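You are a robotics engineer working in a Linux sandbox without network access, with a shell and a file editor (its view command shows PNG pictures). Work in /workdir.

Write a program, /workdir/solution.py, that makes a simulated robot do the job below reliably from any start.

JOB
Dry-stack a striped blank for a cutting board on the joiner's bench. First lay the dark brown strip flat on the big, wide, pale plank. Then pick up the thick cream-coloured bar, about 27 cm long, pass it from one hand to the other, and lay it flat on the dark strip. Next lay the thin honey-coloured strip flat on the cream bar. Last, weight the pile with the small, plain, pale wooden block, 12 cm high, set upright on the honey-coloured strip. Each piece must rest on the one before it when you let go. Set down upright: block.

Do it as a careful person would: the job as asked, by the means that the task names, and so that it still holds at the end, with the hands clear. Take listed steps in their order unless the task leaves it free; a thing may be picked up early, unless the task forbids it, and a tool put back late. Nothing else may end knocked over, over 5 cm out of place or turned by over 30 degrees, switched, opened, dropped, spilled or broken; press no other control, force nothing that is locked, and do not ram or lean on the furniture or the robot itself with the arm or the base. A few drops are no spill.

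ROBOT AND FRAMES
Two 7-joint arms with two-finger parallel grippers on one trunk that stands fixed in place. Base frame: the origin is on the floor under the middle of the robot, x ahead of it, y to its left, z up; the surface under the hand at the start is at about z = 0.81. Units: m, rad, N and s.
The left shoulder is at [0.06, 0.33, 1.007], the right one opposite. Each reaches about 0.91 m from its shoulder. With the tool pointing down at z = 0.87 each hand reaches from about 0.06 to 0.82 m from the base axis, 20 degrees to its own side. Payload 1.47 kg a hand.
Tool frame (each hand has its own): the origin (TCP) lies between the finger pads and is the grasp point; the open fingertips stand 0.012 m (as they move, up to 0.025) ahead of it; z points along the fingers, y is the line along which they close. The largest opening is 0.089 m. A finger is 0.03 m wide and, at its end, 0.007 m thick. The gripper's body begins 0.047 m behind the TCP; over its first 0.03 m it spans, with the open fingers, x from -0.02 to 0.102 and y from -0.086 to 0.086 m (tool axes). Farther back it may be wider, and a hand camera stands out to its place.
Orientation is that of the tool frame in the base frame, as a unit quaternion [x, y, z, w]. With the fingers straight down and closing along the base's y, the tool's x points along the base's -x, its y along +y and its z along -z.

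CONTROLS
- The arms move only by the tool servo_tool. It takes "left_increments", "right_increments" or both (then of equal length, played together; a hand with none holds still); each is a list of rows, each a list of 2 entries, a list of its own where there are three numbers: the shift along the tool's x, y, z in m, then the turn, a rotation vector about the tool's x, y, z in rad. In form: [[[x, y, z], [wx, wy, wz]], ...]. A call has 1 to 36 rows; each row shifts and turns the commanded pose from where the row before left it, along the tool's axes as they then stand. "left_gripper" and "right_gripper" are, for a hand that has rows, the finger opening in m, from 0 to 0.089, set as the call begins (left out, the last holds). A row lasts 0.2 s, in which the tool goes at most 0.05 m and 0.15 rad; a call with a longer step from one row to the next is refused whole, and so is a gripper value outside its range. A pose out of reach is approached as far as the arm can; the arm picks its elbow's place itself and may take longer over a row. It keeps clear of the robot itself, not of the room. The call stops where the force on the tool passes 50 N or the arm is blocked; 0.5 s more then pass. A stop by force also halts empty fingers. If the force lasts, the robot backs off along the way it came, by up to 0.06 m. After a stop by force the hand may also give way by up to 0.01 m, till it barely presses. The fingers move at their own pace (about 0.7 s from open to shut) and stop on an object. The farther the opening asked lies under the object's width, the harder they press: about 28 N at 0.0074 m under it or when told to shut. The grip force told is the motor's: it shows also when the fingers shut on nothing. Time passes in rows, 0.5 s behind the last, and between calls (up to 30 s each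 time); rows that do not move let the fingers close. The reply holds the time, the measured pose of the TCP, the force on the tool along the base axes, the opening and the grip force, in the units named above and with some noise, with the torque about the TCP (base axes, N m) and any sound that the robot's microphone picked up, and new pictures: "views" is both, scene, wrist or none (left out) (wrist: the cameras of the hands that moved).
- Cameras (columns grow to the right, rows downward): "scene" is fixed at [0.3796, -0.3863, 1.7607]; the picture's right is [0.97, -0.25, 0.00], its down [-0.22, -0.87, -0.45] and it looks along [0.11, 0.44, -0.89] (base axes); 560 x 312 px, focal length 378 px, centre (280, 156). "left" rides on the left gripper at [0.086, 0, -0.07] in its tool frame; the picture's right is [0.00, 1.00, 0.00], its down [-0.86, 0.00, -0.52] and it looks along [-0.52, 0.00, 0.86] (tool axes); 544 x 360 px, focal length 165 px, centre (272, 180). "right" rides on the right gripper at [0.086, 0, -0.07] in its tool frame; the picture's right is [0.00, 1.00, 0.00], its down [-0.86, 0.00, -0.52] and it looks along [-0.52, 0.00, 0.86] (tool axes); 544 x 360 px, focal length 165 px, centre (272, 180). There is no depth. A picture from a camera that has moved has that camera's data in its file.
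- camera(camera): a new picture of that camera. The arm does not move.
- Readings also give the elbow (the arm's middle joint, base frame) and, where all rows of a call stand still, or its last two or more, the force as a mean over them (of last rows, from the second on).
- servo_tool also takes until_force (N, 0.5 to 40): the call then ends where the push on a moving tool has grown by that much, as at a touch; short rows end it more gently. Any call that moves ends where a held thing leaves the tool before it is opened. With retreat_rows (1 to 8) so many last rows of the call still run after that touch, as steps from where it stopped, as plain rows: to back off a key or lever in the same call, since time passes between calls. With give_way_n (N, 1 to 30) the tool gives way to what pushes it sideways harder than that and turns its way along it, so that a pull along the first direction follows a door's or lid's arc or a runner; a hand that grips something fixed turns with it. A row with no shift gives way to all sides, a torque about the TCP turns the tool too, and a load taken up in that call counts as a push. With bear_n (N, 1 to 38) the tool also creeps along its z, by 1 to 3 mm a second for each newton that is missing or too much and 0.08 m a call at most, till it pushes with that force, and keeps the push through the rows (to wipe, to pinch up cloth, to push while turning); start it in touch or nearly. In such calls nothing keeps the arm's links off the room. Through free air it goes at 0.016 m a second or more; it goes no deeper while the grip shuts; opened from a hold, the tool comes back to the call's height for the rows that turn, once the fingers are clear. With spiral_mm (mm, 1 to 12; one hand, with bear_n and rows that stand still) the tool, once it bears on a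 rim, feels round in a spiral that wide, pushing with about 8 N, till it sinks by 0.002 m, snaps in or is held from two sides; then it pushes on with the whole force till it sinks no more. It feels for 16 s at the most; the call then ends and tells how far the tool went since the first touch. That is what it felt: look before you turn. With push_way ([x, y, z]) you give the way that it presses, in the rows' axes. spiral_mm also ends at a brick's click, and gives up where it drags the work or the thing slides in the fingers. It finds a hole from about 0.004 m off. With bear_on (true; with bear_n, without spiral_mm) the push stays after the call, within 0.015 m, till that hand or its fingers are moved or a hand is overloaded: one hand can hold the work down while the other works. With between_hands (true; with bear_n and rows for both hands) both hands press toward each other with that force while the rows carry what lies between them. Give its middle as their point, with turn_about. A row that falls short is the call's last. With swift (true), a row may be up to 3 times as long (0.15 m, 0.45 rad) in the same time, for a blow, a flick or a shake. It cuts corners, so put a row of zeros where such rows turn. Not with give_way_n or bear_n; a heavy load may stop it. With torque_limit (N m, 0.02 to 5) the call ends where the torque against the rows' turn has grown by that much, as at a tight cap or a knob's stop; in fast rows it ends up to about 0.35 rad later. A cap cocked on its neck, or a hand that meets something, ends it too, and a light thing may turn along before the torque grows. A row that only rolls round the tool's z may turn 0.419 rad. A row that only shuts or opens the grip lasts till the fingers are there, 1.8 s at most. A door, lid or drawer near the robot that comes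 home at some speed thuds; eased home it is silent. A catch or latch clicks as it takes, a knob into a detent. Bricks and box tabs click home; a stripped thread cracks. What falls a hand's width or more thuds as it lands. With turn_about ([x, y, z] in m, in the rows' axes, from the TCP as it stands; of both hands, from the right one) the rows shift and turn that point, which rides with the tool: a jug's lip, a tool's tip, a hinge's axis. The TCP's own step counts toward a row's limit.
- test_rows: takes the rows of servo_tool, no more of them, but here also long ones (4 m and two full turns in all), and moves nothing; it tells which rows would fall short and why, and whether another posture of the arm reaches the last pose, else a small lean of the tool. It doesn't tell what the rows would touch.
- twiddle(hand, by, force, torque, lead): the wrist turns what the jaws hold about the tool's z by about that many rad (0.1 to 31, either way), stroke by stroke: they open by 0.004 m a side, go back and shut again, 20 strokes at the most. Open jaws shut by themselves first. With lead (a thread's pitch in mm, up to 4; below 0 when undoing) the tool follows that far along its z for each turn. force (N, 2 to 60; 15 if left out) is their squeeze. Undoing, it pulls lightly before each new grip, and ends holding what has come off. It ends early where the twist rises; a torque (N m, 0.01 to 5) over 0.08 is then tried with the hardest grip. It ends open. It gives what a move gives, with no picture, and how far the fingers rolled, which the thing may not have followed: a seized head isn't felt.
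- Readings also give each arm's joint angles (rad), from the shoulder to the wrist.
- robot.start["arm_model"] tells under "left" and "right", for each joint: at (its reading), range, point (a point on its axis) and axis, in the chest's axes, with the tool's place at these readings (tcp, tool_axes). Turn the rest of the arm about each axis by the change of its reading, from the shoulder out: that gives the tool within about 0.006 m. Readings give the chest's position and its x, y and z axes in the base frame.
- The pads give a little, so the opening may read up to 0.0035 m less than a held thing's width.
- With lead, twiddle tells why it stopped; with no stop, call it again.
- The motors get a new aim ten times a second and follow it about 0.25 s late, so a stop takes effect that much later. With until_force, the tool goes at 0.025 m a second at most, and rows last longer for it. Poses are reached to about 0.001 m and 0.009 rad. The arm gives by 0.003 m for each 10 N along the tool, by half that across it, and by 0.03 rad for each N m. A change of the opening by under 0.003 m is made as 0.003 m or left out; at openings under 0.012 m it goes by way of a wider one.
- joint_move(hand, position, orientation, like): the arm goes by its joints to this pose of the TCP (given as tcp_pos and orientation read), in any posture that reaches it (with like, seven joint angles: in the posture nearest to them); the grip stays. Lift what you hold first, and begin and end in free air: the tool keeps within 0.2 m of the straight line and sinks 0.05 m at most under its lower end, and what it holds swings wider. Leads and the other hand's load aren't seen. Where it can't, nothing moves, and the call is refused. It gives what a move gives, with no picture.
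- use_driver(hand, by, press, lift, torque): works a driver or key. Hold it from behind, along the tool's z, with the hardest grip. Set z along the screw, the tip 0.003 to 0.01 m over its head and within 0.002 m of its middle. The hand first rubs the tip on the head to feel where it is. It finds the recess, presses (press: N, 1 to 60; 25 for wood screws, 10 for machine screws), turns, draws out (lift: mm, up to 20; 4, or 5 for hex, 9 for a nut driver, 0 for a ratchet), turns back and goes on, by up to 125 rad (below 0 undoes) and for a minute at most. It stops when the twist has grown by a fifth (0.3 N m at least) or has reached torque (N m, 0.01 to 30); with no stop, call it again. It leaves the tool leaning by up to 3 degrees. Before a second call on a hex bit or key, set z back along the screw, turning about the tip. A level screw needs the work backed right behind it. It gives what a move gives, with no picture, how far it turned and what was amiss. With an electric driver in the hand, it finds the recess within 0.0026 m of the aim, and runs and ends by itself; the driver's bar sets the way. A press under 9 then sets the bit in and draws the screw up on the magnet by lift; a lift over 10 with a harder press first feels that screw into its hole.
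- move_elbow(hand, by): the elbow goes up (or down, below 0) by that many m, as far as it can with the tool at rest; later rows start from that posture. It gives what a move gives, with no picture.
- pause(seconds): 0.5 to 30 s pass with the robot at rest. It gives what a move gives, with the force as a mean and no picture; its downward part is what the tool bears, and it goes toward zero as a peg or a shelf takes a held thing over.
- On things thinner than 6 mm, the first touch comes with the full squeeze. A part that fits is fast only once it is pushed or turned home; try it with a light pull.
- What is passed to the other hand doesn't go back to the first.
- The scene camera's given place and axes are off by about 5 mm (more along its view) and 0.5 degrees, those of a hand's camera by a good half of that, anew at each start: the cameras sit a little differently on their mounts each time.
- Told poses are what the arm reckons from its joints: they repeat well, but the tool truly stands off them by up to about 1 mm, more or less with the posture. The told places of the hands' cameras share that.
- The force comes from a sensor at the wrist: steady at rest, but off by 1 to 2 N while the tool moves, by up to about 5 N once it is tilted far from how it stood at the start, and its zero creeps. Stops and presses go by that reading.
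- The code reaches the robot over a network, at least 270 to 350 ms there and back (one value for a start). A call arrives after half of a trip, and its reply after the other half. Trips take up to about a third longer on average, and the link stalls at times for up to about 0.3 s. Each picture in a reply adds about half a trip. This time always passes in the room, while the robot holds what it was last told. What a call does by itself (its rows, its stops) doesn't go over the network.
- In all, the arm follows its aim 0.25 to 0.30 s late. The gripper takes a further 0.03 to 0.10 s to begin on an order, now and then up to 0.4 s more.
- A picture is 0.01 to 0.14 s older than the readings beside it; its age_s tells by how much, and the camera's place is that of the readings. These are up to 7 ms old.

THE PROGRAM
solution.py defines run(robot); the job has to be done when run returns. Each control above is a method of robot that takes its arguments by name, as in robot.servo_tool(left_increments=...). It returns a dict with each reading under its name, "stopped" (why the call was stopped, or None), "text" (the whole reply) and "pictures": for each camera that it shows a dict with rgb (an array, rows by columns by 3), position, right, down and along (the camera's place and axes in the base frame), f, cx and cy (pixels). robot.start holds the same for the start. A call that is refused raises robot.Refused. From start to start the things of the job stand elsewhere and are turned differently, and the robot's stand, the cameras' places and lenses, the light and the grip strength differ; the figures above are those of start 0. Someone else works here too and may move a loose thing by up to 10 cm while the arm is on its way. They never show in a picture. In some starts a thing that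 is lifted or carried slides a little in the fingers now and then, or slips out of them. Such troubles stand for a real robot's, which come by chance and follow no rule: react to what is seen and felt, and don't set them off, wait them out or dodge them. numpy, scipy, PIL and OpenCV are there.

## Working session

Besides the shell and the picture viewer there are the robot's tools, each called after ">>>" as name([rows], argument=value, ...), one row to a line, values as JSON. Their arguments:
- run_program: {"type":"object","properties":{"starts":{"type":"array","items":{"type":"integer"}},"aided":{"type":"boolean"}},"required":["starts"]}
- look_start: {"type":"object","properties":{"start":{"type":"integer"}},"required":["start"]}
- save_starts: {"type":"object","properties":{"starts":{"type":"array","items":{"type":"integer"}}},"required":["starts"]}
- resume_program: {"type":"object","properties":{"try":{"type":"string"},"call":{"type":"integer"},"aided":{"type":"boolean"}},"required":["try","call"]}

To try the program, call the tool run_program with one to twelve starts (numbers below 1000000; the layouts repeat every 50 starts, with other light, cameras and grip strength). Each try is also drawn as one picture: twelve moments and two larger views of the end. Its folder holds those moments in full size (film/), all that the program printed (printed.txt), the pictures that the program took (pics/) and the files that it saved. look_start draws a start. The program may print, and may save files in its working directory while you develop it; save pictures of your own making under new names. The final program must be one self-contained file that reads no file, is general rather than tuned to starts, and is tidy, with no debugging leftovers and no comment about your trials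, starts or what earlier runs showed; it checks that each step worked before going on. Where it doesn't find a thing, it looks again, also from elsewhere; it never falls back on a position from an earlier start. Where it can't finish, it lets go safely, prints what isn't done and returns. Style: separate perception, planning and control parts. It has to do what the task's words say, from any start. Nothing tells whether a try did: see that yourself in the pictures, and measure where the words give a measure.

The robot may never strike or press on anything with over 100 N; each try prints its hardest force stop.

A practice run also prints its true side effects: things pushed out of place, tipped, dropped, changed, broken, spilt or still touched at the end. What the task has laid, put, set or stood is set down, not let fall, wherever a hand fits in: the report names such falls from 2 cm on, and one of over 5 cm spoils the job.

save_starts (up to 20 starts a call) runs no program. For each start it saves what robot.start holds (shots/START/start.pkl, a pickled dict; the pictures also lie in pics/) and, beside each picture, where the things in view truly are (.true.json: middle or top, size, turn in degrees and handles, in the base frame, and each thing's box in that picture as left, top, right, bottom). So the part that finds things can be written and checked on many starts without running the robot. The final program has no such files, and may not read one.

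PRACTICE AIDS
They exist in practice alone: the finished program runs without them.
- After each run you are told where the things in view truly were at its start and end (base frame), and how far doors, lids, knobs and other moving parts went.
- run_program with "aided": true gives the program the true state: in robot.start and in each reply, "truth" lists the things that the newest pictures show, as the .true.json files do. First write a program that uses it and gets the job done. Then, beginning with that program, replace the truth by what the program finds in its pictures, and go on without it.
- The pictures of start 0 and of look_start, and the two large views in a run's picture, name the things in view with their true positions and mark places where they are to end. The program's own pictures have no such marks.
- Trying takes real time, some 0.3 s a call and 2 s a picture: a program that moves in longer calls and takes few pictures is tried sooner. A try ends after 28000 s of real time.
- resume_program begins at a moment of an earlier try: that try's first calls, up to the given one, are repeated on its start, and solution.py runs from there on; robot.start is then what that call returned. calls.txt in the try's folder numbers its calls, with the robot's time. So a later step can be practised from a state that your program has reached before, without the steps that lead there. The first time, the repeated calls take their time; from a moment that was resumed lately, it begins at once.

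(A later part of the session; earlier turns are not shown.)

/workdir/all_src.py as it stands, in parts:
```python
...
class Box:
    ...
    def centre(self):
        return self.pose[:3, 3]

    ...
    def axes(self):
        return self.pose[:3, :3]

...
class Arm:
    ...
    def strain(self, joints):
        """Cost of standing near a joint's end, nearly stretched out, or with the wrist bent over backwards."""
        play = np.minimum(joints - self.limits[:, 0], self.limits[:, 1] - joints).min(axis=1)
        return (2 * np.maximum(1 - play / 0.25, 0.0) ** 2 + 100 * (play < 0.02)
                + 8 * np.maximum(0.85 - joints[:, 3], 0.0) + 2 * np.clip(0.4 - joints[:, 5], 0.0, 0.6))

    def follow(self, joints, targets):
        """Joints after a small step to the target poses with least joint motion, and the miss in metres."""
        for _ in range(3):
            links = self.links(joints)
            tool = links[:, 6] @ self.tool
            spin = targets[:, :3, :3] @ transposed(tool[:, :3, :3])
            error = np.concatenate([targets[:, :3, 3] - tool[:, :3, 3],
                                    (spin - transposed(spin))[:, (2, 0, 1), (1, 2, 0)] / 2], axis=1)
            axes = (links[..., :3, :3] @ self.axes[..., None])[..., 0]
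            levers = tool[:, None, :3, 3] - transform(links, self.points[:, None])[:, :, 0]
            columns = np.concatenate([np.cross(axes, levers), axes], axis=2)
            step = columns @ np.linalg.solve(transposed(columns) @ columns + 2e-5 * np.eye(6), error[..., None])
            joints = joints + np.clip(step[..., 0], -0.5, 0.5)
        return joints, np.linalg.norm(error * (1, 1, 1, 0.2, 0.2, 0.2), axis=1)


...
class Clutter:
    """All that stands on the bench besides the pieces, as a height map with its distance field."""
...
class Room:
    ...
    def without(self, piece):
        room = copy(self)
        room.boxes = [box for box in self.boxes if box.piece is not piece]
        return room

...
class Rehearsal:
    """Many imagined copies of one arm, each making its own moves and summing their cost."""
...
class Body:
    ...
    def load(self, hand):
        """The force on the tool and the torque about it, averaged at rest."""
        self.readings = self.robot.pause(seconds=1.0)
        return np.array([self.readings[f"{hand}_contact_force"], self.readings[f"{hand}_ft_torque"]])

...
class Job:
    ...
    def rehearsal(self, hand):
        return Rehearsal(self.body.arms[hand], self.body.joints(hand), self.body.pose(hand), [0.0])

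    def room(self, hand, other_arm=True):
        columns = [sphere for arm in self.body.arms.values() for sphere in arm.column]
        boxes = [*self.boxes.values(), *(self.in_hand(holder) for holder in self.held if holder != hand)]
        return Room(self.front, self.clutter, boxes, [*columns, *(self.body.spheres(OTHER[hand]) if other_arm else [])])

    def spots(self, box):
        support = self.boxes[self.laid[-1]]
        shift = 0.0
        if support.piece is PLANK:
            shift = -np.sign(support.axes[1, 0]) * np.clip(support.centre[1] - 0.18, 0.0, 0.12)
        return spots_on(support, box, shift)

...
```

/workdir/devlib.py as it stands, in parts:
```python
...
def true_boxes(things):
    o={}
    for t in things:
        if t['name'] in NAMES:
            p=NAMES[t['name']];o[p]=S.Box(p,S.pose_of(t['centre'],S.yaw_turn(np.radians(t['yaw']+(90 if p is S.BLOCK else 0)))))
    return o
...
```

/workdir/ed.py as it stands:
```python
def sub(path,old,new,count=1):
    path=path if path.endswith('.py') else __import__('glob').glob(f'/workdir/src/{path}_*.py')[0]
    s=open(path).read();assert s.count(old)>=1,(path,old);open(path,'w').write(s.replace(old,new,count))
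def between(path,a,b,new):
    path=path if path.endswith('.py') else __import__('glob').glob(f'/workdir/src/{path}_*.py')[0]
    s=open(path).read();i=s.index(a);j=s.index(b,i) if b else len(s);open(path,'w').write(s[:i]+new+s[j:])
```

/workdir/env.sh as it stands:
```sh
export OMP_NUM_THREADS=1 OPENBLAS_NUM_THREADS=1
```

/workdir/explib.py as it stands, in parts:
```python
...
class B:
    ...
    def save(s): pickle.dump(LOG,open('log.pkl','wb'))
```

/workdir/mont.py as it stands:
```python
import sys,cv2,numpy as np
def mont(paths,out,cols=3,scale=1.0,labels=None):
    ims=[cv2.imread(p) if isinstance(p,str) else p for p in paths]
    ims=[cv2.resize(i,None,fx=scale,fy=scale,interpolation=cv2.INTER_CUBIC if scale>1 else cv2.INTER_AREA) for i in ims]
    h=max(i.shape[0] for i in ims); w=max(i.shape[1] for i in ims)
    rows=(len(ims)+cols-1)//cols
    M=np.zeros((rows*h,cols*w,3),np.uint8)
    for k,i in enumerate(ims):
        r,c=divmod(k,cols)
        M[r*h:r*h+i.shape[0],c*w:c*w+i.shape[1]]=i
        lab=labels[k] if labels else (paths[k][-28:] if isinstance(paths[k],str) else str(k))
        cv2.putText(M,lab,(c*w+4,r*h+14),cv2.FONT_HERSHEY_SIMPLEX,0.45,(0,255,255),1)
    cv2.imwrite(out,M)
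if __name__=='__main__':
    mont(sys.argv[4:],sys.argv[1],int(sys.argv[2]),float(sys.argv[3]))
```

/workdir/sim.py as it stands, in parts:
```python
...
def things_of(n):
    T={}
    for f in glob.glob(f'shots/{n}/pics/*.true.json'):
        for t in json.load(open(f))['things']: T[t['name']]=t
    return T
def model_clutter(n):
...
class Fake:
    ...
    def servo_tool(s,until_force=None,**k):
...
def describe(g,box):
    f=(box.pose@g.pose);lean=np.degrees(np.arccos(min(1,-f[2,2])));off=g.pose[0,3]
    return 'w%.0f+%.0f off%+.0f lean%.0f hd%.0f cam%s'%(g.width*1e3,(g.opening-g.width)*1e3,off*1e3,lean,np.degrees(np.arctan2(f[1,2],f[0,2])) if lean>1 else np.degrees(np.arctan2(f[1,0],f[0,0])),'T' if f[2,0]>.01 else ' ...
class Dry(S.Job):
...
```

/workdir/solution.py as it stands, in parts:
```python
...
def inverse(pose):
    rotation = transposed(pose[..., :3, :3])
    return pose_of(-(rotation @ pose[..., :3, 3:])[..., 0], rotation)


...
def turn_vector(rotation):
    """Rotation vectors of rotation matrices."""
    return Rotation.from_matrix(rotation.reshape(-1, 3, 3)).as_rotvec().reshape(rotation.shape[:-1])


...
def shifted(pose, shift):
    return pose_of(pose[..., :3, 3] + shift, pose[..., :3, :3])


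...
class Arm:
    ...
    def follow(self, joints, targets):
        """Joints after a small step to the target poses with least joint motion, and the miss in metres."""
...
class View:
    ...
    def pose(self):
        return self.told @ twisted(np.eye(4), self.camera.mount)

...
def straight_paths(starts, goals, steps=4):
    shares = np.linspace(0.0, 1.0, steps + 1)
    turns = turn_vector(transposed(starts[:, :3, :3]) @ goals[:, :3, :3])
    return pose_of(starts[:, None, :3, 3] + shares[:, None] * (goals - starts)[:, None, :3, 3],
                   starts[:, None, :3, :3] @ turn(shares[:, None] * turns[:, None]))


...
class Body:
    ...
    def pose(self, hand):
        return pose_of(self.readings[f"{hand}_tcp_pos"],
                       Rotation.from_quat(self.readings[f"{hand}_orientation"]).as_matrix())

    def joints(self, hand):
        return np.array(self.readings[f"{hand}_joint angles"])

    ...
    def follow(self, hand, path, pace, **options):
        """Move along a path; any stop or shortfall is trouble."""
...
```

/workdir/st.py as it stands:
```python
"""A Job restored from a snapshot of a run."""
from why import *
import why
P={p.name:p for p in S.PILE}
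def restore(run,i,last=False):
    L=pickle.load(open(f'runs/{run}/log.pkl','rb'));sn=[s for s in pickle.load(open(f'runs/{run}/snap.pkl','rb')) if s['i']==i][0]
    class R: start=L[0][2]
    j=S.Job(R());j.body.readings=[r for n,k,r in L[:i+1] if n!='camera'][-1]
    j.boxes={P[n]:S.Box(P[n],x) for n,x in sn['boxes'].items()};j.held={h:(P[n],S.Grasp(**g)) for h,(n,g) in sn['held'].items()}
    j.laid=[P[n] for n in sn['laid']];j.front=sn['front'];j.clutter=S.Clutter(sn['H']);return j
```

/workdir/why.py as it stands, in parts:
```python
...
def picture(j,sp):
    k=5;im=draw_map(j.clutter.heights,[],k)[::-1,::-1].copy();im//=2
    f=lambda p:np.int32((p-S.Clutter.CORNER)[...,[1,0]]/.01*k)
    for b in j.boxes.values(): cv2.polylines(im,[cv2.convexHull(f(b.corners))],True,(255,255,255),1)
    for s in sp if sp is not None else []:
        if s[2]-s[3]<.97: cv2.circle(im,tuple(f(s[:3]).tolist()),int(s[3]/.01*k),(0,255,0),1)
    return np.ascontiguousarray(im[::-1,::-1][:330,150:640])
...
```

View /workdir/v/a.png

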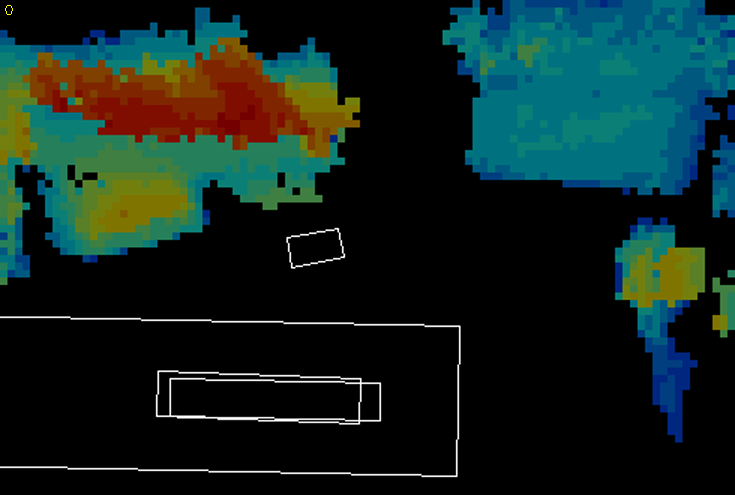

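```bash
cd /workdir && . ./env.sh; cat > t2.py <<'E'
from st import *
j=restore('009_start14',161)
for h in S.HANDS: A=j.body.arms[h];print(h,A.limits.T,A.at,'\n',A.axes,'\n',A.points)
L=pickle.load(open('runs/009_start14/log.pkl','rb'))
for i in range(147,169):
    n,k,r=L[i]
    if n!='camera': print(i,n,np.array(r['right_joint angles']),r['right_elbow'],r['right_tcp_pos'])
E
python3 t2.py; grep -h -o "falls\? short.\{0,200\}" -r runs/003* runs/004* 2>/dev/null | head; cat runs/007_start6/printed.txt | head -60
```

```text
left [[-3.05 -2.02 -3.05 -0.05 -3.05 -1.66 -3.05]
 [ 3.05  2.06  3.05  3.16  3.05  3.11  3.05]] [ 1.07 -0.48 -0.41  2.11 -0.18  1.48 -2.42] 
 [[ 0.    0.   -1.  ]
 [ 0.88  0.48  0.  ]
 [ 0.22 -0.41 -0.89]
 [ 0.64  0.75 -0.18]
 [-0.75  0.66  0.09]
 [ 0.66  0.75 -0.  ]
 [ 0.   -0.    1.  ]] 
 [[ 0.06  0.33  1.01]
 [ 0.06  0.33  1.01]
 [-0.    0.45  1.27]
 [ 0.03  0.42  1.29]
 [ 0.3   0.2   1.33]
 [ 0.3   0.2   1.33]
 [ 0.36  0.15  1.24]]
right [[-3.05 -2.02 -3.05 -0.05 -3.05 -1.66 -3.05]
 [ 3.05  2.06  3.05  3.16  3.05  3.11  3.05]] [ 1.29 -0.72 -0.74  2.18 -0.46  1.54 -2.43] 
 [[ 0.    0.    1.  ]
 [-0.96  0.27  0.  ]
 [-0.18 -0.63  0.75]
 [-0.57  0.69  0.44]
 [ 0.76  0.65 -0.03]
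 [-0.65  0.76 -0.  ]
 [ 0.   -0.   -1.  ]] 
 [[ 0.06 -0.33  1.01]
 [ 0.06 -0.33  1.01]
 [ 0.01 -0.52  1.23]
 [ 0.05 -0.5   1.25]
 [ 0.33 -0.3   1.31]
 [ 0.33 -0.3   1.31]
 [ 0.39 -0.25  1.21]]
147 joint_move [ 0.87 -0.81 -0.63  2.15 -0.44  1.68 -1.92] [-0.0349, -0.49, 1.2399] [0.3601, -0.3803, 1.1003]
150 servo_tool [ 2.71 -0.95 -2.29  1.39  0.14  0.9  -1.53] [0.311, -0.401, 1.1499] [0.7016, -0.1025, 0.8827]
152 servo_tool [ 2.71 -0.94 -2.29  1.4   0.14  0.9  -1.53] [0.3108, -0.4009, 1.1511] [0.7011, -0.1024, 0.8829]
153 servo_tool [ 2.72 -0.95 -2.29  1.4   0.13  0.89 -1.52] [0.3119, -0.3989, 1.1501] [0.7029, -0.0997, 0.8789]
155 servo_tool [ 2.73 -0.96 -2.3   1.39  0.13  0.89 -1.51] [0.3139, -0.397, 1.1462] [0.7026, -0.0957, 0.8749]
156 servo_tool [ 2.81 -1.03 -2.33  1.37  0.12  0.81 -1.51] [0.327, -0.3801, 1.1282] [0.7027, -0.0615, 0.84]
157 pause [ 2.81 -1.03 -2.33  1.37  0.12  0.81 -1.51] [0.327, -0.3801, 1.1282] [0.7028, -0.0617, 0.8401]
158 servo_tool [ 2.81 -1.03 -2.33  1.37  0.12  0.81 -1.51] [0.327, -0.3801, 1.1282] [0.7029, -0.0617, 0.8402]
159 servo_tool [ 2.8  -0.99 -2.31  1.36  0.12  0.84 -1.49] [0.3219, -0.3809, 1.1381] [0.7032, -0.0619, 0.8656]
161 pause [ 2.8  -0.99 -2.31  1.36  0.12  0.84 -1.49] [0.3219, -0.3809, 1.1381] [0.7031, -0.0617, 0.8655]
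162 servo_tool [ 1.46 -0.28 -1.61  2.48  0.64  0.89 -2.18] [0.1031, -0.419, 1.2879] [0.4397, -0.2558, 0.8647]
163 servo_tool [ 1.77  0.48 -0.94  1.95  1.48  0.69 -1.62] [0.068, -0.161, 1.2521] [0.3971, 0.2099, 0.9255]
166 servo_tool [ 1.69  0.61 -0.84  1.94  1.68  0.7  -1.8 ] [0.0758, -0.1298, 1.2269] [0.3976, 0.2107, 0.859]
167 servo_tool [ 1.69  0.61 -0.84  1.94  1.68  0.7  -1.8 ] [0.0758, -0.1298, 1.2269] [0.3971, 0.2113, 0.859]
168 servo_tool [ 1.76  0.41 -0.92  2.08  1.52  0.66 -1.76] [0.0739, -0.18, 1.263] [0.3946, 0.1699, 0.9027]
fall short: row 9, 10, 11, 12, 13, 14, 15, 16 (row 9: the arm is stretched; short by 0.005 m and 0.0 rad; no clear posture reaches the last pose from here)', 'left hand would fall short': 'row 9, 10, 11, 12, 13
left like [ 0.73 -0.39 -0.13  2.02 -0.05  1.5  -2.53] got [ 0.21 -0.46 -0.66  1.99 -0.28  1.52 -2.48] [0.36 0.56 1.1 ] elbow [-0.0239, 0.3809, 1.2879] t 2.3 None | time_s: 2.3 / left_tcp_pos: [0.3603, 0.5585, 1.1004] / left_orientation: [-0.499, 0.866, 0.0, 0.001] / left_contact_force: [-0.1, 0.3, 0.0] / left_ft_torque: 
left like [ 1.99  0.79 -2.53  2.16  0.42  1.67  2.7 ] got [ 0.22  0.38 -1.23  1.44 -2.79 -1.58  0.76] [0.36 0.56 1.1 ] elbow [0.192, 0.3519, 1.2731] t 8.3 None | time_s: 8.3 / left_tcp_pos: [0.3601, 0.5595, 1.0999] / left_orientation: [0.767, -0.642, -0.001, 0.001] / left_contact_force: [0.1, 0.1, -0.2] / left_ft_torqu
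left like [ 0.21 -0.46 -0.66  1.99 -0.28  1.52 -2.48] got [ 0.22 -0.45 -0.67  1.98 -0.28  1.52 -2.48] [0.36 0.56 1.1 ] elbow [-0.0219, 0.3821, 1.2881] t 16.5 None | time_s: 16.5 / left_tcp_pos: [0.3605, 0.5594, 1.1] / left_orientation: [-0.499, 0.866, 0.001, 0.0] / left_contact_force: [0.2, -0.1, -0.2] / left_ft_torque: [
left like [ 1.53 -0.68 -1.45  1.48  2.46 -1.61  1.05] got [ 1.53 -0.56 -1.59  1.46  2.58 -1.65  0.93] [0.36 0.56 1.1 ] elbow [0.1063, 0.489, 1.2551] t 22.4 None | time_s: 22.4 / left_tcp_pos: [0.3602, 0.5596, 1.1001] / left_orientation: [-0.5, 0.866, -0.001, 0.0] / left_contact_force: [0.0, 0.3, 0.0] / left_ft_torque: [
left like [ 0.21 -0.46 -0.66  1.99 -0.28  1.52 -2.48] got [ 0.24 -0.46 -0.68  1.98 -0.29  1.53 -2.47] [0.36 0.56 1.1 ] elbow [-0.0231, 0.3842, 1.2882] t 28.4 None | time_s: 28.4 / left_tcp_pos: [0.3603, 0.5599, 1.0998] / left_orientation: [-0.499, 0.866, 0.002, 0.0] / left_contact_force: [0.1, 0.3, -0.1] / left_ft_torque:
right like [ 1.36 -0.61 -0.78  2.12 -0.42  1.5  -2.42] got [ 0.87 -0.82 -0.63  2.16 -0.45  1.68 -1.91] [ 0.36 -0.38  1.1 ] elbow [-0.035, -0.492, 1.2378] t 30.1 None | time_s: 30.1 / left_tcp_pos: [0.3605, 0.5594, 1.0999] / left_orientation: [-0.5, 0.866, 0.001, 0.0] / left_contact_force: [0.1, 0.1, 0.0] / left_ft_torque: [-
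right like [ 1.14  0.45 -0.97  1.91 -1.74 -1.29  1.07] got [ 0.78 -0.18 -0.91  2.07 -2.37 -1.25  1.33] [ 0.38 -0.2   1.1 ] elbow [0.0729, -0.3748, 1.3011] t 35.4 None | time_s: 35.4 / left_tcp_pos: [0.3603, 0.5599, 1.0998] / left_orientation: [-0.5, 0.866, 0.001, 0.0] / left_contact_force: [0.2, 0.3, -0.2] / left_ft_torque: [
right like [ 0.87 -0.82 -0.63  2.16 -0.45  1.68 -1.91] got [ 0.85 -0.81 -0.62  2.16 -0.44  1.68 -1.92] [ 0.36 -0.38  1.1 ] elbow [-0.037, -0.4882, 1.24] t 40.3 None | time_s: 40.3 / left_tcp_pos: [0.3602, 0.5598, 1.0999] / left_orientation: [-0.5, 0.866, 0.001, 0.0] / left_contact_force: [0.1, 0.2, 0.0] / left_ft_torque: [-
right like [ 1.99  0.79 -2.53  2.16  0.42  1.67  2.7 ] got [ 1.8  -1.47 -0.62  2.04 -0.89  2.31 -0.36] [ 0.36 -0.38  1.1 ] elbow [0.1559, -0.6021, 1.0801] t 43.0 None | time_s: 43.0 / left_tcp_pos: [0.3602, 0.5599, 1.0998] / left_orientation: [-0.5, 0.866, 0.001, 0.0] / left_contact_force: [0.1, 0.2, 0.0] / left_ft_torque: [-
right like [ 0.87 -0.82 -0.63  2.16 -0.45  1.68 -1.91] got [ 0.85 -0.8  -0.62  2.15 -0.43  1.68 -1.93] [ 0.36 -0.38  1.1 ] elbow [-0.0361, -0.4859, 1.2411] t 45.8 None | time_s: 45.8 / left_tcp_pos: [0.3603, 0.5599, 1.0998] / left_orientation: [-0.5, 0.866, 0.001, 0.0] / left_contact_force: [0.0, 0.2, 0.0] / left_ft_torque: [-
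```

```bash
cd /workdir && . ./env.sh; cat > t3.py <<'E'
from why import *
T=[];N=[]
for n in map(int,sys.argv[1:]):
    f=Fake(n);j=Dry(f);j.boxes=true_boxes(things_of(n).values());j.clutter=S.Clutter(model_clutter(n))
    print(n,'front %.2f'%f.front,'real' if os.path.exists(f'runs/005_start{n}/clutter.pkl') else 'model',*[(p.name,b.centre[:2],round(np.degrees(np.arctan2(b.axes[1,0],b.axes[0,0])))) for p,b in j.boxes.items() if p in(S.OAK,S.BLOCK)])
    im=picture(j,None);x=330-int(((f.front+.335)-.14)/.01*5)+100;cv2.line(im,(0,x),(490,x),(0,0,255),1);T.append(im);N.append(str(n))
mont(T,'v/a.png',3,1,labels=N)
E
python3 t3.py 25 38 10 26 1 30 22 20 31 7 11 14
```

```text
25 front 0.29 real ('honey strip', array([ 0.69, -0.14]), -92) ('block', array([ 0.78, -0.07]), 95)
38 front 0.34 real ('honey strip', array([ 0.74, -0.23]), 92) ('block', array([ 0.84, -0.08]), -79)
10 front 0.29 real ('honey strip', array([ 0.64, -0.05]), -19) ('block', array([0.74, 0.1 ]), -89)
26 front 0.34 model ('honey strip', array([ 0.84, -0.07]), 179) ('block', array([0.75, 0.06]), -87)
1 front 0.34 model ('honey strip', array([ 0.68, -0.08]), 91) ('block', array([0.73, 0.11]), 115)
30 front 0.24 real ('honey strip', array([ 0.65, -0.16]), -90) ('block', array([ 0.8 , -0.08]), 1)
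22 front 0.29 model ('honey strip', array([0.64, 0.03]), -92) ('block', array([0.72, 0.1 ]), 118)
20 front 0.34 model ('honey strip', array([0.73, 0.04]), 93) ('block', array([0.63, 0.02]), -161)
31 front 0.34 model ('honey strip', array([ 0.73, -0.11]), -90) ('block', array([0.76, 0.14]), -116)
7 front 0.29 real ('honey strip', array([0.69, 0.04]), 122) ('block', array([0.56, 0.11]), 64)
11 front 0.29 model ('honey strip', array([ 0.64, -0.05]), -90) ('block', array([ 0.71, -0.01]), -98)
14 front 0.29 model ('honey strip', array([ 0.7 , -0.11]), -90) ('block', array([0.67, 0.08]), 100)
```

View /workdir/v/a.png

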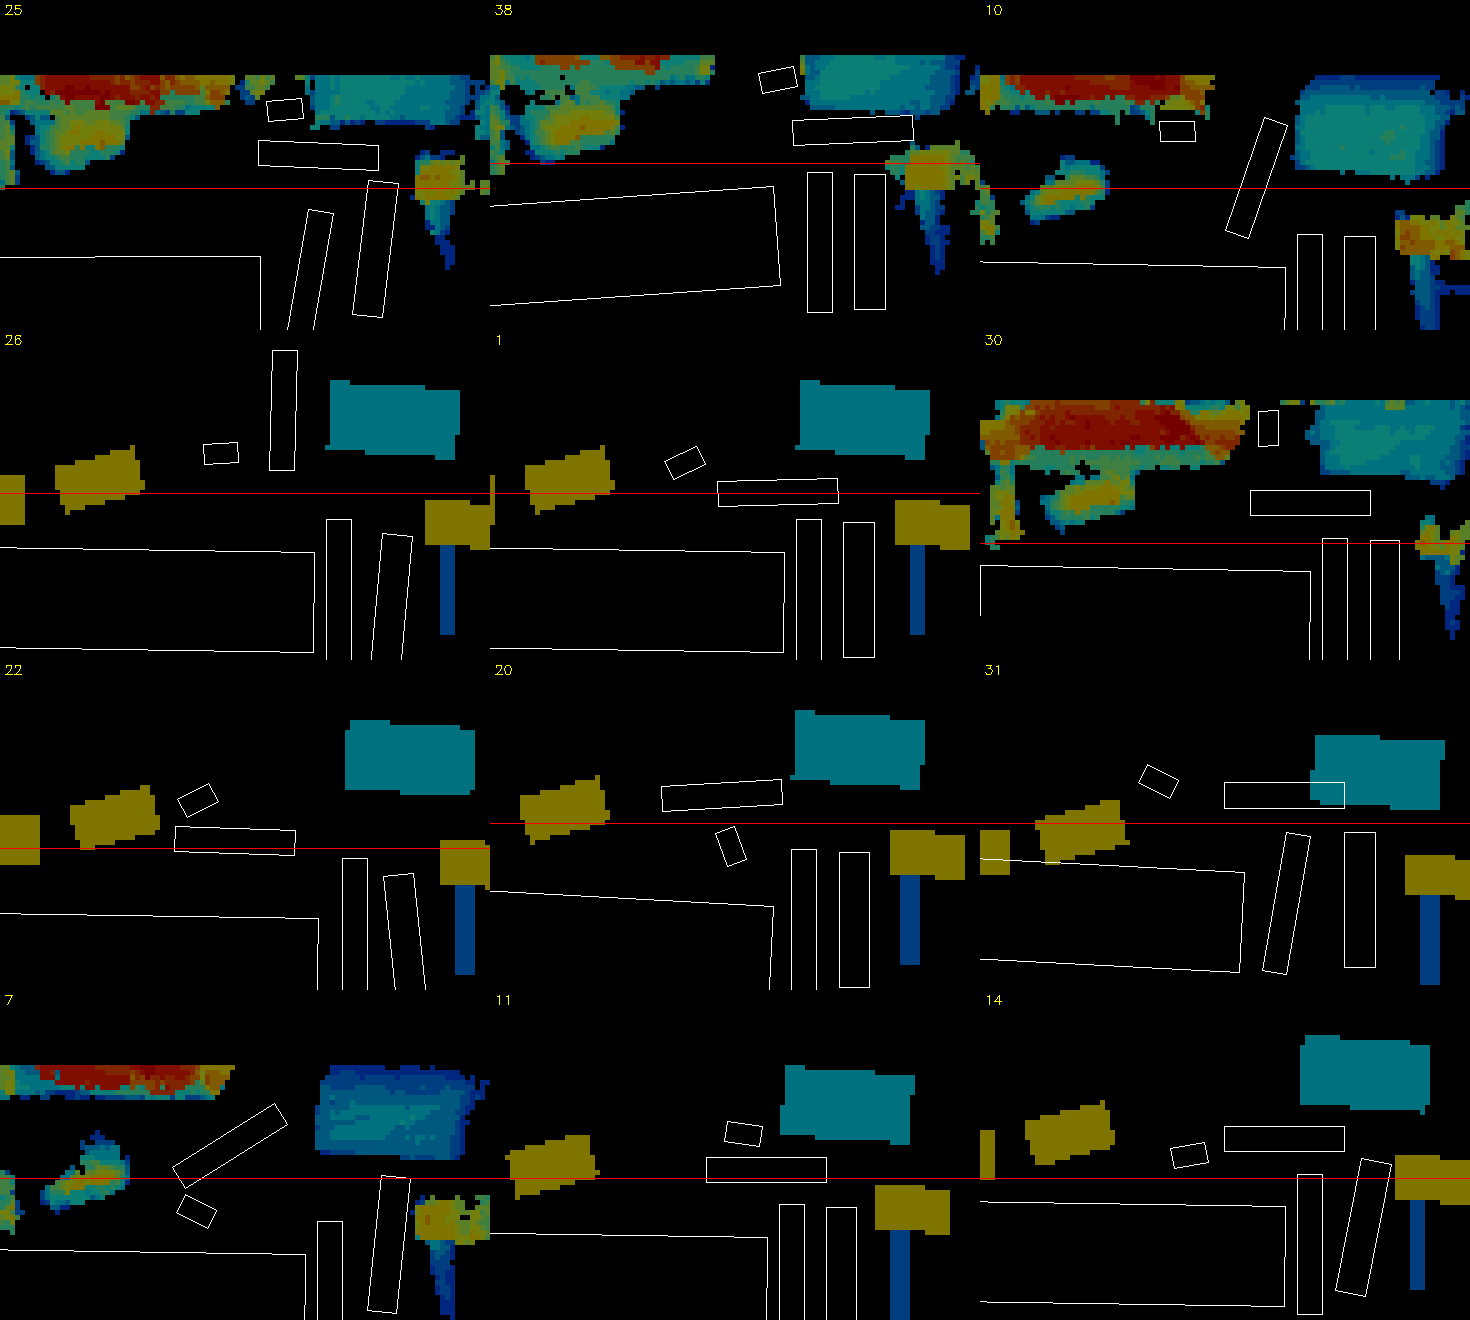

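```bash
cd /workdir && . ./env.sh; sed -n 158,164p runs/009_start14/calls.txt | cut -c1-160; cat > t4.py <<'E'
from st import *
j=restore('009_start14',161);P=j.body.pose('right')
pts=[P,S.shifted(P,(0,0,.02)),S.shifted(P,(-.14,-.03,.03)),S.shifted(P,(-.2,0.0,.09)),S.shifted(P,(-.25,.25,.12)),S.shifted(P,(-.15,.25,.12)),S.shifted(P,(-.3,.3,.12)),S.shifted(P,(-.3,.0,.12)),S.shifted(P,(-.3,-.2,.2))]
path=np.concatenate([S.straight_paths(a[None],b[None],8)[0,1:] for a,b in zip(pts,pts[1:])]);path=np.concatenate([P[None],path]);np.save('v/exp_path.npy',path)
st=S.inverse(path[:-1])@path[1:];rows=np.stack([st[:,:3,3],S.turn_vector(st[:,:3,:3])],1).round(6).tolist()
open('solution.py','w').write(f'''import pickle
ROWS={rows}
def run(robot):
    r=robot.test_rows(right_increments=ROWS[:36]);print(r['text'])
    out=[]
    for k in range(0,len(ROWS),4):
        r=robot.servo_tool(right_increments=ROWS[k:k+4]);print(k,r['right_joint angles'],r['right_tcp_pos'],r['time_s'],r['stopped']);out.append(r)
    pickle.dump(out,open('out.pkl','wb'))
''')
q=j.body.joints('right')[None]
for k,T in enumerate(path[1:]):
    q,e=j.body.arms['right'].follow(q,T[None])
    if k%4==3: print(k-3,q[0])
E
python3 t4.py
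```

```text
158 384.4 s servo_tool
159 386.6 s servo_tool
160 387.0 s camera
161 389.0 s pause
162 394.1 s servo_tool
163 399.2 s servo_tool
164 399.5 s camera
0 [ 2.8  -0.98 -2.3   1.36  0.12  0.86 -1.48]
4 [ 2.8  -0.96 -2.3   1.35  0.13  0.87 -1.47]
8 [ 2.58 -0.77 -2.18  1.75  0.22  0.72 -1.53]
12 [ 2.34 -0.61 -2.    2.07  0.34  0.64 -1.62]
16 [ 2.22 -0.5  -1.85  2.15  0.43  0.64 -1.61]
20 [ 2.04 -0.4  -1.63  2.22  0.52  0.67 -1.6 ]
24 [ 2.51 -0.39 -1.81  2.13  0.52  0.51 -1.38]
28 [ 3.08 -0.47 -2.13  1.9   0.32  0.41 -1.05]
32 [ 3.14 -0.58 -2.23  1.73  0.24  0.5  -1.05]
36 [ 3.21 -0.69 -2.3   1.53  0.18  0.6  -1.05]
40 [ 3.21 -0.56 -2.25  1.75  0.23  0.46 -0.99]
44 [ 3.27 -0.46 -2.2   1.9   0.27  0.33 -0.9 ]
48 [ 2.17 -0.25 -1.35  2.28  0.7   0.46 -1.37]
52 [ 1.45 -0.58 -0.97  2.53  0.35  0.6  -1.35]
56 [ 1.15 -0.77 -0.91  2.5   0.18  0.91 -1.34]
60 [ 1.01 -0.87 -0.96  2.34  0.08  1.21 -1.39]
```

>>> resume_program(try="009_start14", call=161)

```text
start 14: the program ran to its end; ended at 418 s after 17 calls; force stops 0; side effects: oak strip is still touched; picture: runs/010_start14/film.png
truly, at the start (base frame, m): walnut strip middle [0.492, -0.16, 0.817], turned 0.0 degrees; maple plank middle [0.472, 0.22, 0.82], turned -91.0 degrees; maple offcut middle [0.525, -0.267, 0.821], turned 169.0 degrees; oak strip middle [0.702, -0.11, 0.817], turned -90.0 degrees; beech block middle [0.669, 0.081, 0.87], turned 10.0 degrees; joiner mallet middle [0.536, -0.376, 0.875], turned -90.0 degrees; bench holdfast middle [0.538, -0.45, 0.879], turned -90.0 degrees; long pine plank middle [0.77, 0.25, 1.202], turned -90.0 degrees
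truly, at the end (base frame, m): walnut strip middle [0.47, 0.182, 0.837], turned 89.0 degrees; maple plank middle [0.472, 0.22, 0.82], turned -91.0 degrees; maple offcut middle [0.469, 0.156, 0.855], turned 88.0 degrees; oak strip middle [0.403, -0.312, 1.042], turned -90.0 degrees; beech block middle [0.669, 0.081, 0.87], turned 10.0 degrees; belt sander middle [0.477, 0.718, 0.912], turned -90.0 degrees; joiner mallet middle [0.536, -0.376, 0.875], turned -90.0 degrees; bench holdfast middle [0.538, -0.45, 0.879], turned -90.0 degrees; dowel jig middle [0.672, 0.515, 0.875], turned -85.0 degrees; aluminium track middle [0.65, 0.83, 1.175], turned -90.0 degrees; long padauk plank middle [0.73, 0.45, 1.235], turned -90.0 degrees
every row is in reach
0 [2.796, -0.977, -2.299, 1.361, 0.119, 0.853, -1.475] [0.7028, -0.062, 0.8753] 391.1 None
4 [2.793, -0.965, -2.29, 1.358, 0.117, 0.867, -1.463] [0.7028, -0.0615, 0.8854] 392.8 None
8 [2.587, -0.766, -2.189, 1.754, 0.234, 0.726, -1.55] [0.6325, -0.078, 0.8899] 394.4 None
12 [2.349, -0.606, -2.012, 2.066, 0.358, 0.639, -1.641] [0.5629, -0.0928, 0.8941] 396.1 None
16 [2.22, -0.503, -1.852, 2.154, 0.433, 0.646, -1.623] [0.5332, -0.0781, 0.9246] 397.8 None
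20 [2.04, -0.38, -1.639, 2.22, 0.553, 0.682, -1.627] [0.5025, -0.0631, 0.9546] 399.4 None
24 [2.505, -0.379, -1.812, 2.131, 0.538, 0.51, -1.401] [0.478, 0.0613, 0.9693] 401.1 None
28 [3.026, -0.499, -2.073, 1.92, 0.246, 0.396, -1.007] [0.4517, 0.1869, 0.9846] 402.8 None
32 [3.037, -0.649, -2.093, 1.752, 0.045, 0.48, -0.923] [0.501, 0.1872, 0.9857] 405.2 None
36 [3.06, -0.819, -2.077, 1.543, -0.152, 0.595, -0.853] [0.5515, 0.1871, 0.9861] 407.0 None
40 [3.049, -0.705, -2.028, 1.761, -0.155, 0.443, -0.737] [0.4763, 0.2119, 0.9863] 408.6 None
44 [3.065, -0.641, -1.969, 1.909, -0.269, 0.328, -0.529] [0.4017, 0.2369, 0.9856] 411.1 None
48 [2.297, -0.677, -1.466, 2.323, -0.262, 0.354, -0.688] [0.4012, 0.087, 0.9848] 412.7 None
52 [1.71, -0.951, -1.218, 2.539, -0.367, 0.606, -0.826] [0.4014, -0.0631, 0.9849] 414.3 None
56 [1.435, -1.143, -1.093, 2.494, -0.354, 0.946, -0.922] [0.4028, -0.1633, 1.0241] 416.0 None
60 [1.285, -1.248, -1.037, 2.332, -0.321, 1.269, -1.025] [0.4025, -0.2631, 1.0645] 417.6 None
```

```bash
cd /workdir && . ./env.sh; python3 - <<'E'
from ed import *
sub('10','''        return (2 * np.maximum(1 - play / 0.25, 0.0) ** 2 + 100 * (play < 0.02)
                + 8 * np.maximum(0.85 - joints[:, 3], 0.0) + 2 * np.clip(0.4 - joints[:, 5], 0.0, 0.6))''','''        return (1.5 * np.maximum(1 - play / 0.25, 0.0) ** 2 + 8 * np.maximum(0.85 - joints[:, 3], 0.0)
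                + 1.5 * np.clip(0.4 - joints[:, 5], 0.0, 0.6))''')
sub('10','''        for _ in range(3):
            links = self.links(joints)''','''        free = np.ones(joints.shape)
        for _ in range(3):
            links = self.links(joints)''')
sub('10','columns = np.concatenate([np.cross(axes, levers), axes], axis=2)','columns = np.concatenate([np.cross(axes, levers), axes], axis=2) * free[..., None]')
sub('10','''            joints = joints + np.clip(step[..., 0], -0.5, 0.5)
''','''            wanted = joints + np.clip(step[..., 0], -0.5, 0.5)
            joints = np.clip(wanted, *self.limits.T)
            free *= joints == wanted
''')
E
python3 t4.py | tail -9; cat > t5.py <<'E'
from st import *
import cProfile,pstats
j=restore('009_start14',149);b=j.boxes[S.OAK];S.Rehearsal.along=why.oa
cProfile.run("p=pp(j.rehearsal('right'),'right',j.room('right'),j.room('right').without(S.OAK),b,j.spots(b))",'v/p');print(p.cost,describe(p.grasp,b));pstats.Stats('v/p').sort_stats('cumtime').print_stats(22)
E
python3 t5.py | cut -c1-150
```

```text
28 [ 3.05 -0.49 -2.1   1.91  0.28  0.41 -1.02]
32 [ 3.05 -0.65 -2.11  1.74  0.05  0.49 -0.92]
36 [ 3.05 -0.84 -2.06  1.53 -0.2   0.61 -0.82]
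40 [ 3.05 -0.72 -2.02  1.75 -0.19  0.45 -0.71]
44 [ 3.05 -0.67 -1.95  1.89 -0.35  0.34 -0.47]
48 [ 2.31 -0.7  -1.48  2.31 -0.32  0.37 -0.64]
52 [ 1.73 -0.97 -1.23  2.53 -0.4   0.61 -0.79]
56 [ 1.45 -1.16 -1.09  2.49 -0.38  0.95 -0.89]
60 [ 1.3  -1.27 -1.03  2.33 -0.34  1.27 -1.  ]
4.095805449403099 w50+21 off+50 lean44 hd90 camT
Fri Dec 25 00:42:54 2026    v/p

         521151 function calls in 6.572 seconds

   Ordered by: cumulative time
   List reduced from 240 to 22 due to restriction <22>

   ncalls  tottime  percall  cumtime  percall filename:lineno(function)
        1    0.000    0.000    6.578    6.578 {built-in method builtins.exec}
        1    0.001    0.001    6.578    6.578 <string>:1(<module>)
        1    0.009    0.009    6.573    6.573 /workdir/all_src.py:1036(plan_pick)
       32    0.088    0.003    5.379    0.168 /workdir/all_src.py:884(along)
        8    0.003    0.000    5.214    0.652 /workdir/all_src.py:907(travel)
        4    0.001    0.000    3.903    0.976 /workdir/all_src.py:997(rehearse_put)
       38    2.778    0.073    3.778    0.099 /workdir/all_src.py:823(crowding)
      416    0.533    0.001    1.688    0.004 /workdir/all_src.py:281(follow)
      162    0.596    0.004    0.769    0.005 /workdir/all_src.py:178(distance)
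     1282    0.382    0.000    0.630    0.000 /workdir/all_src.py:259(links)
        6    0.001    0.000    0.521    0.087 /workdir/all_src.py:1038(at_a_glance)
     1937    0.098    0.000    0.387    0.000 /workdir/all_src.py:951(grasp_options)
     1386    0.274    0.000    0.283    0.000 /workdir/all_src.py:74(transform)
       20    0.000    0.000    0.245    0.012 /workdir/all_src.py:904(straight)
       34    0.017    0.001    0.169    0.005 /workdir/all_src.py:270(spheres)
       38    0.113    0.003    0.166    0.004 /workdir/all_src.py:790(distance)
     3348    0.090    0.000    0.160    0.000 /workdir/all_src.py:58(pose_of)
     1347    0.140    0.000    0.147    0.000 /workdir/all_src.py:78(turn)
```

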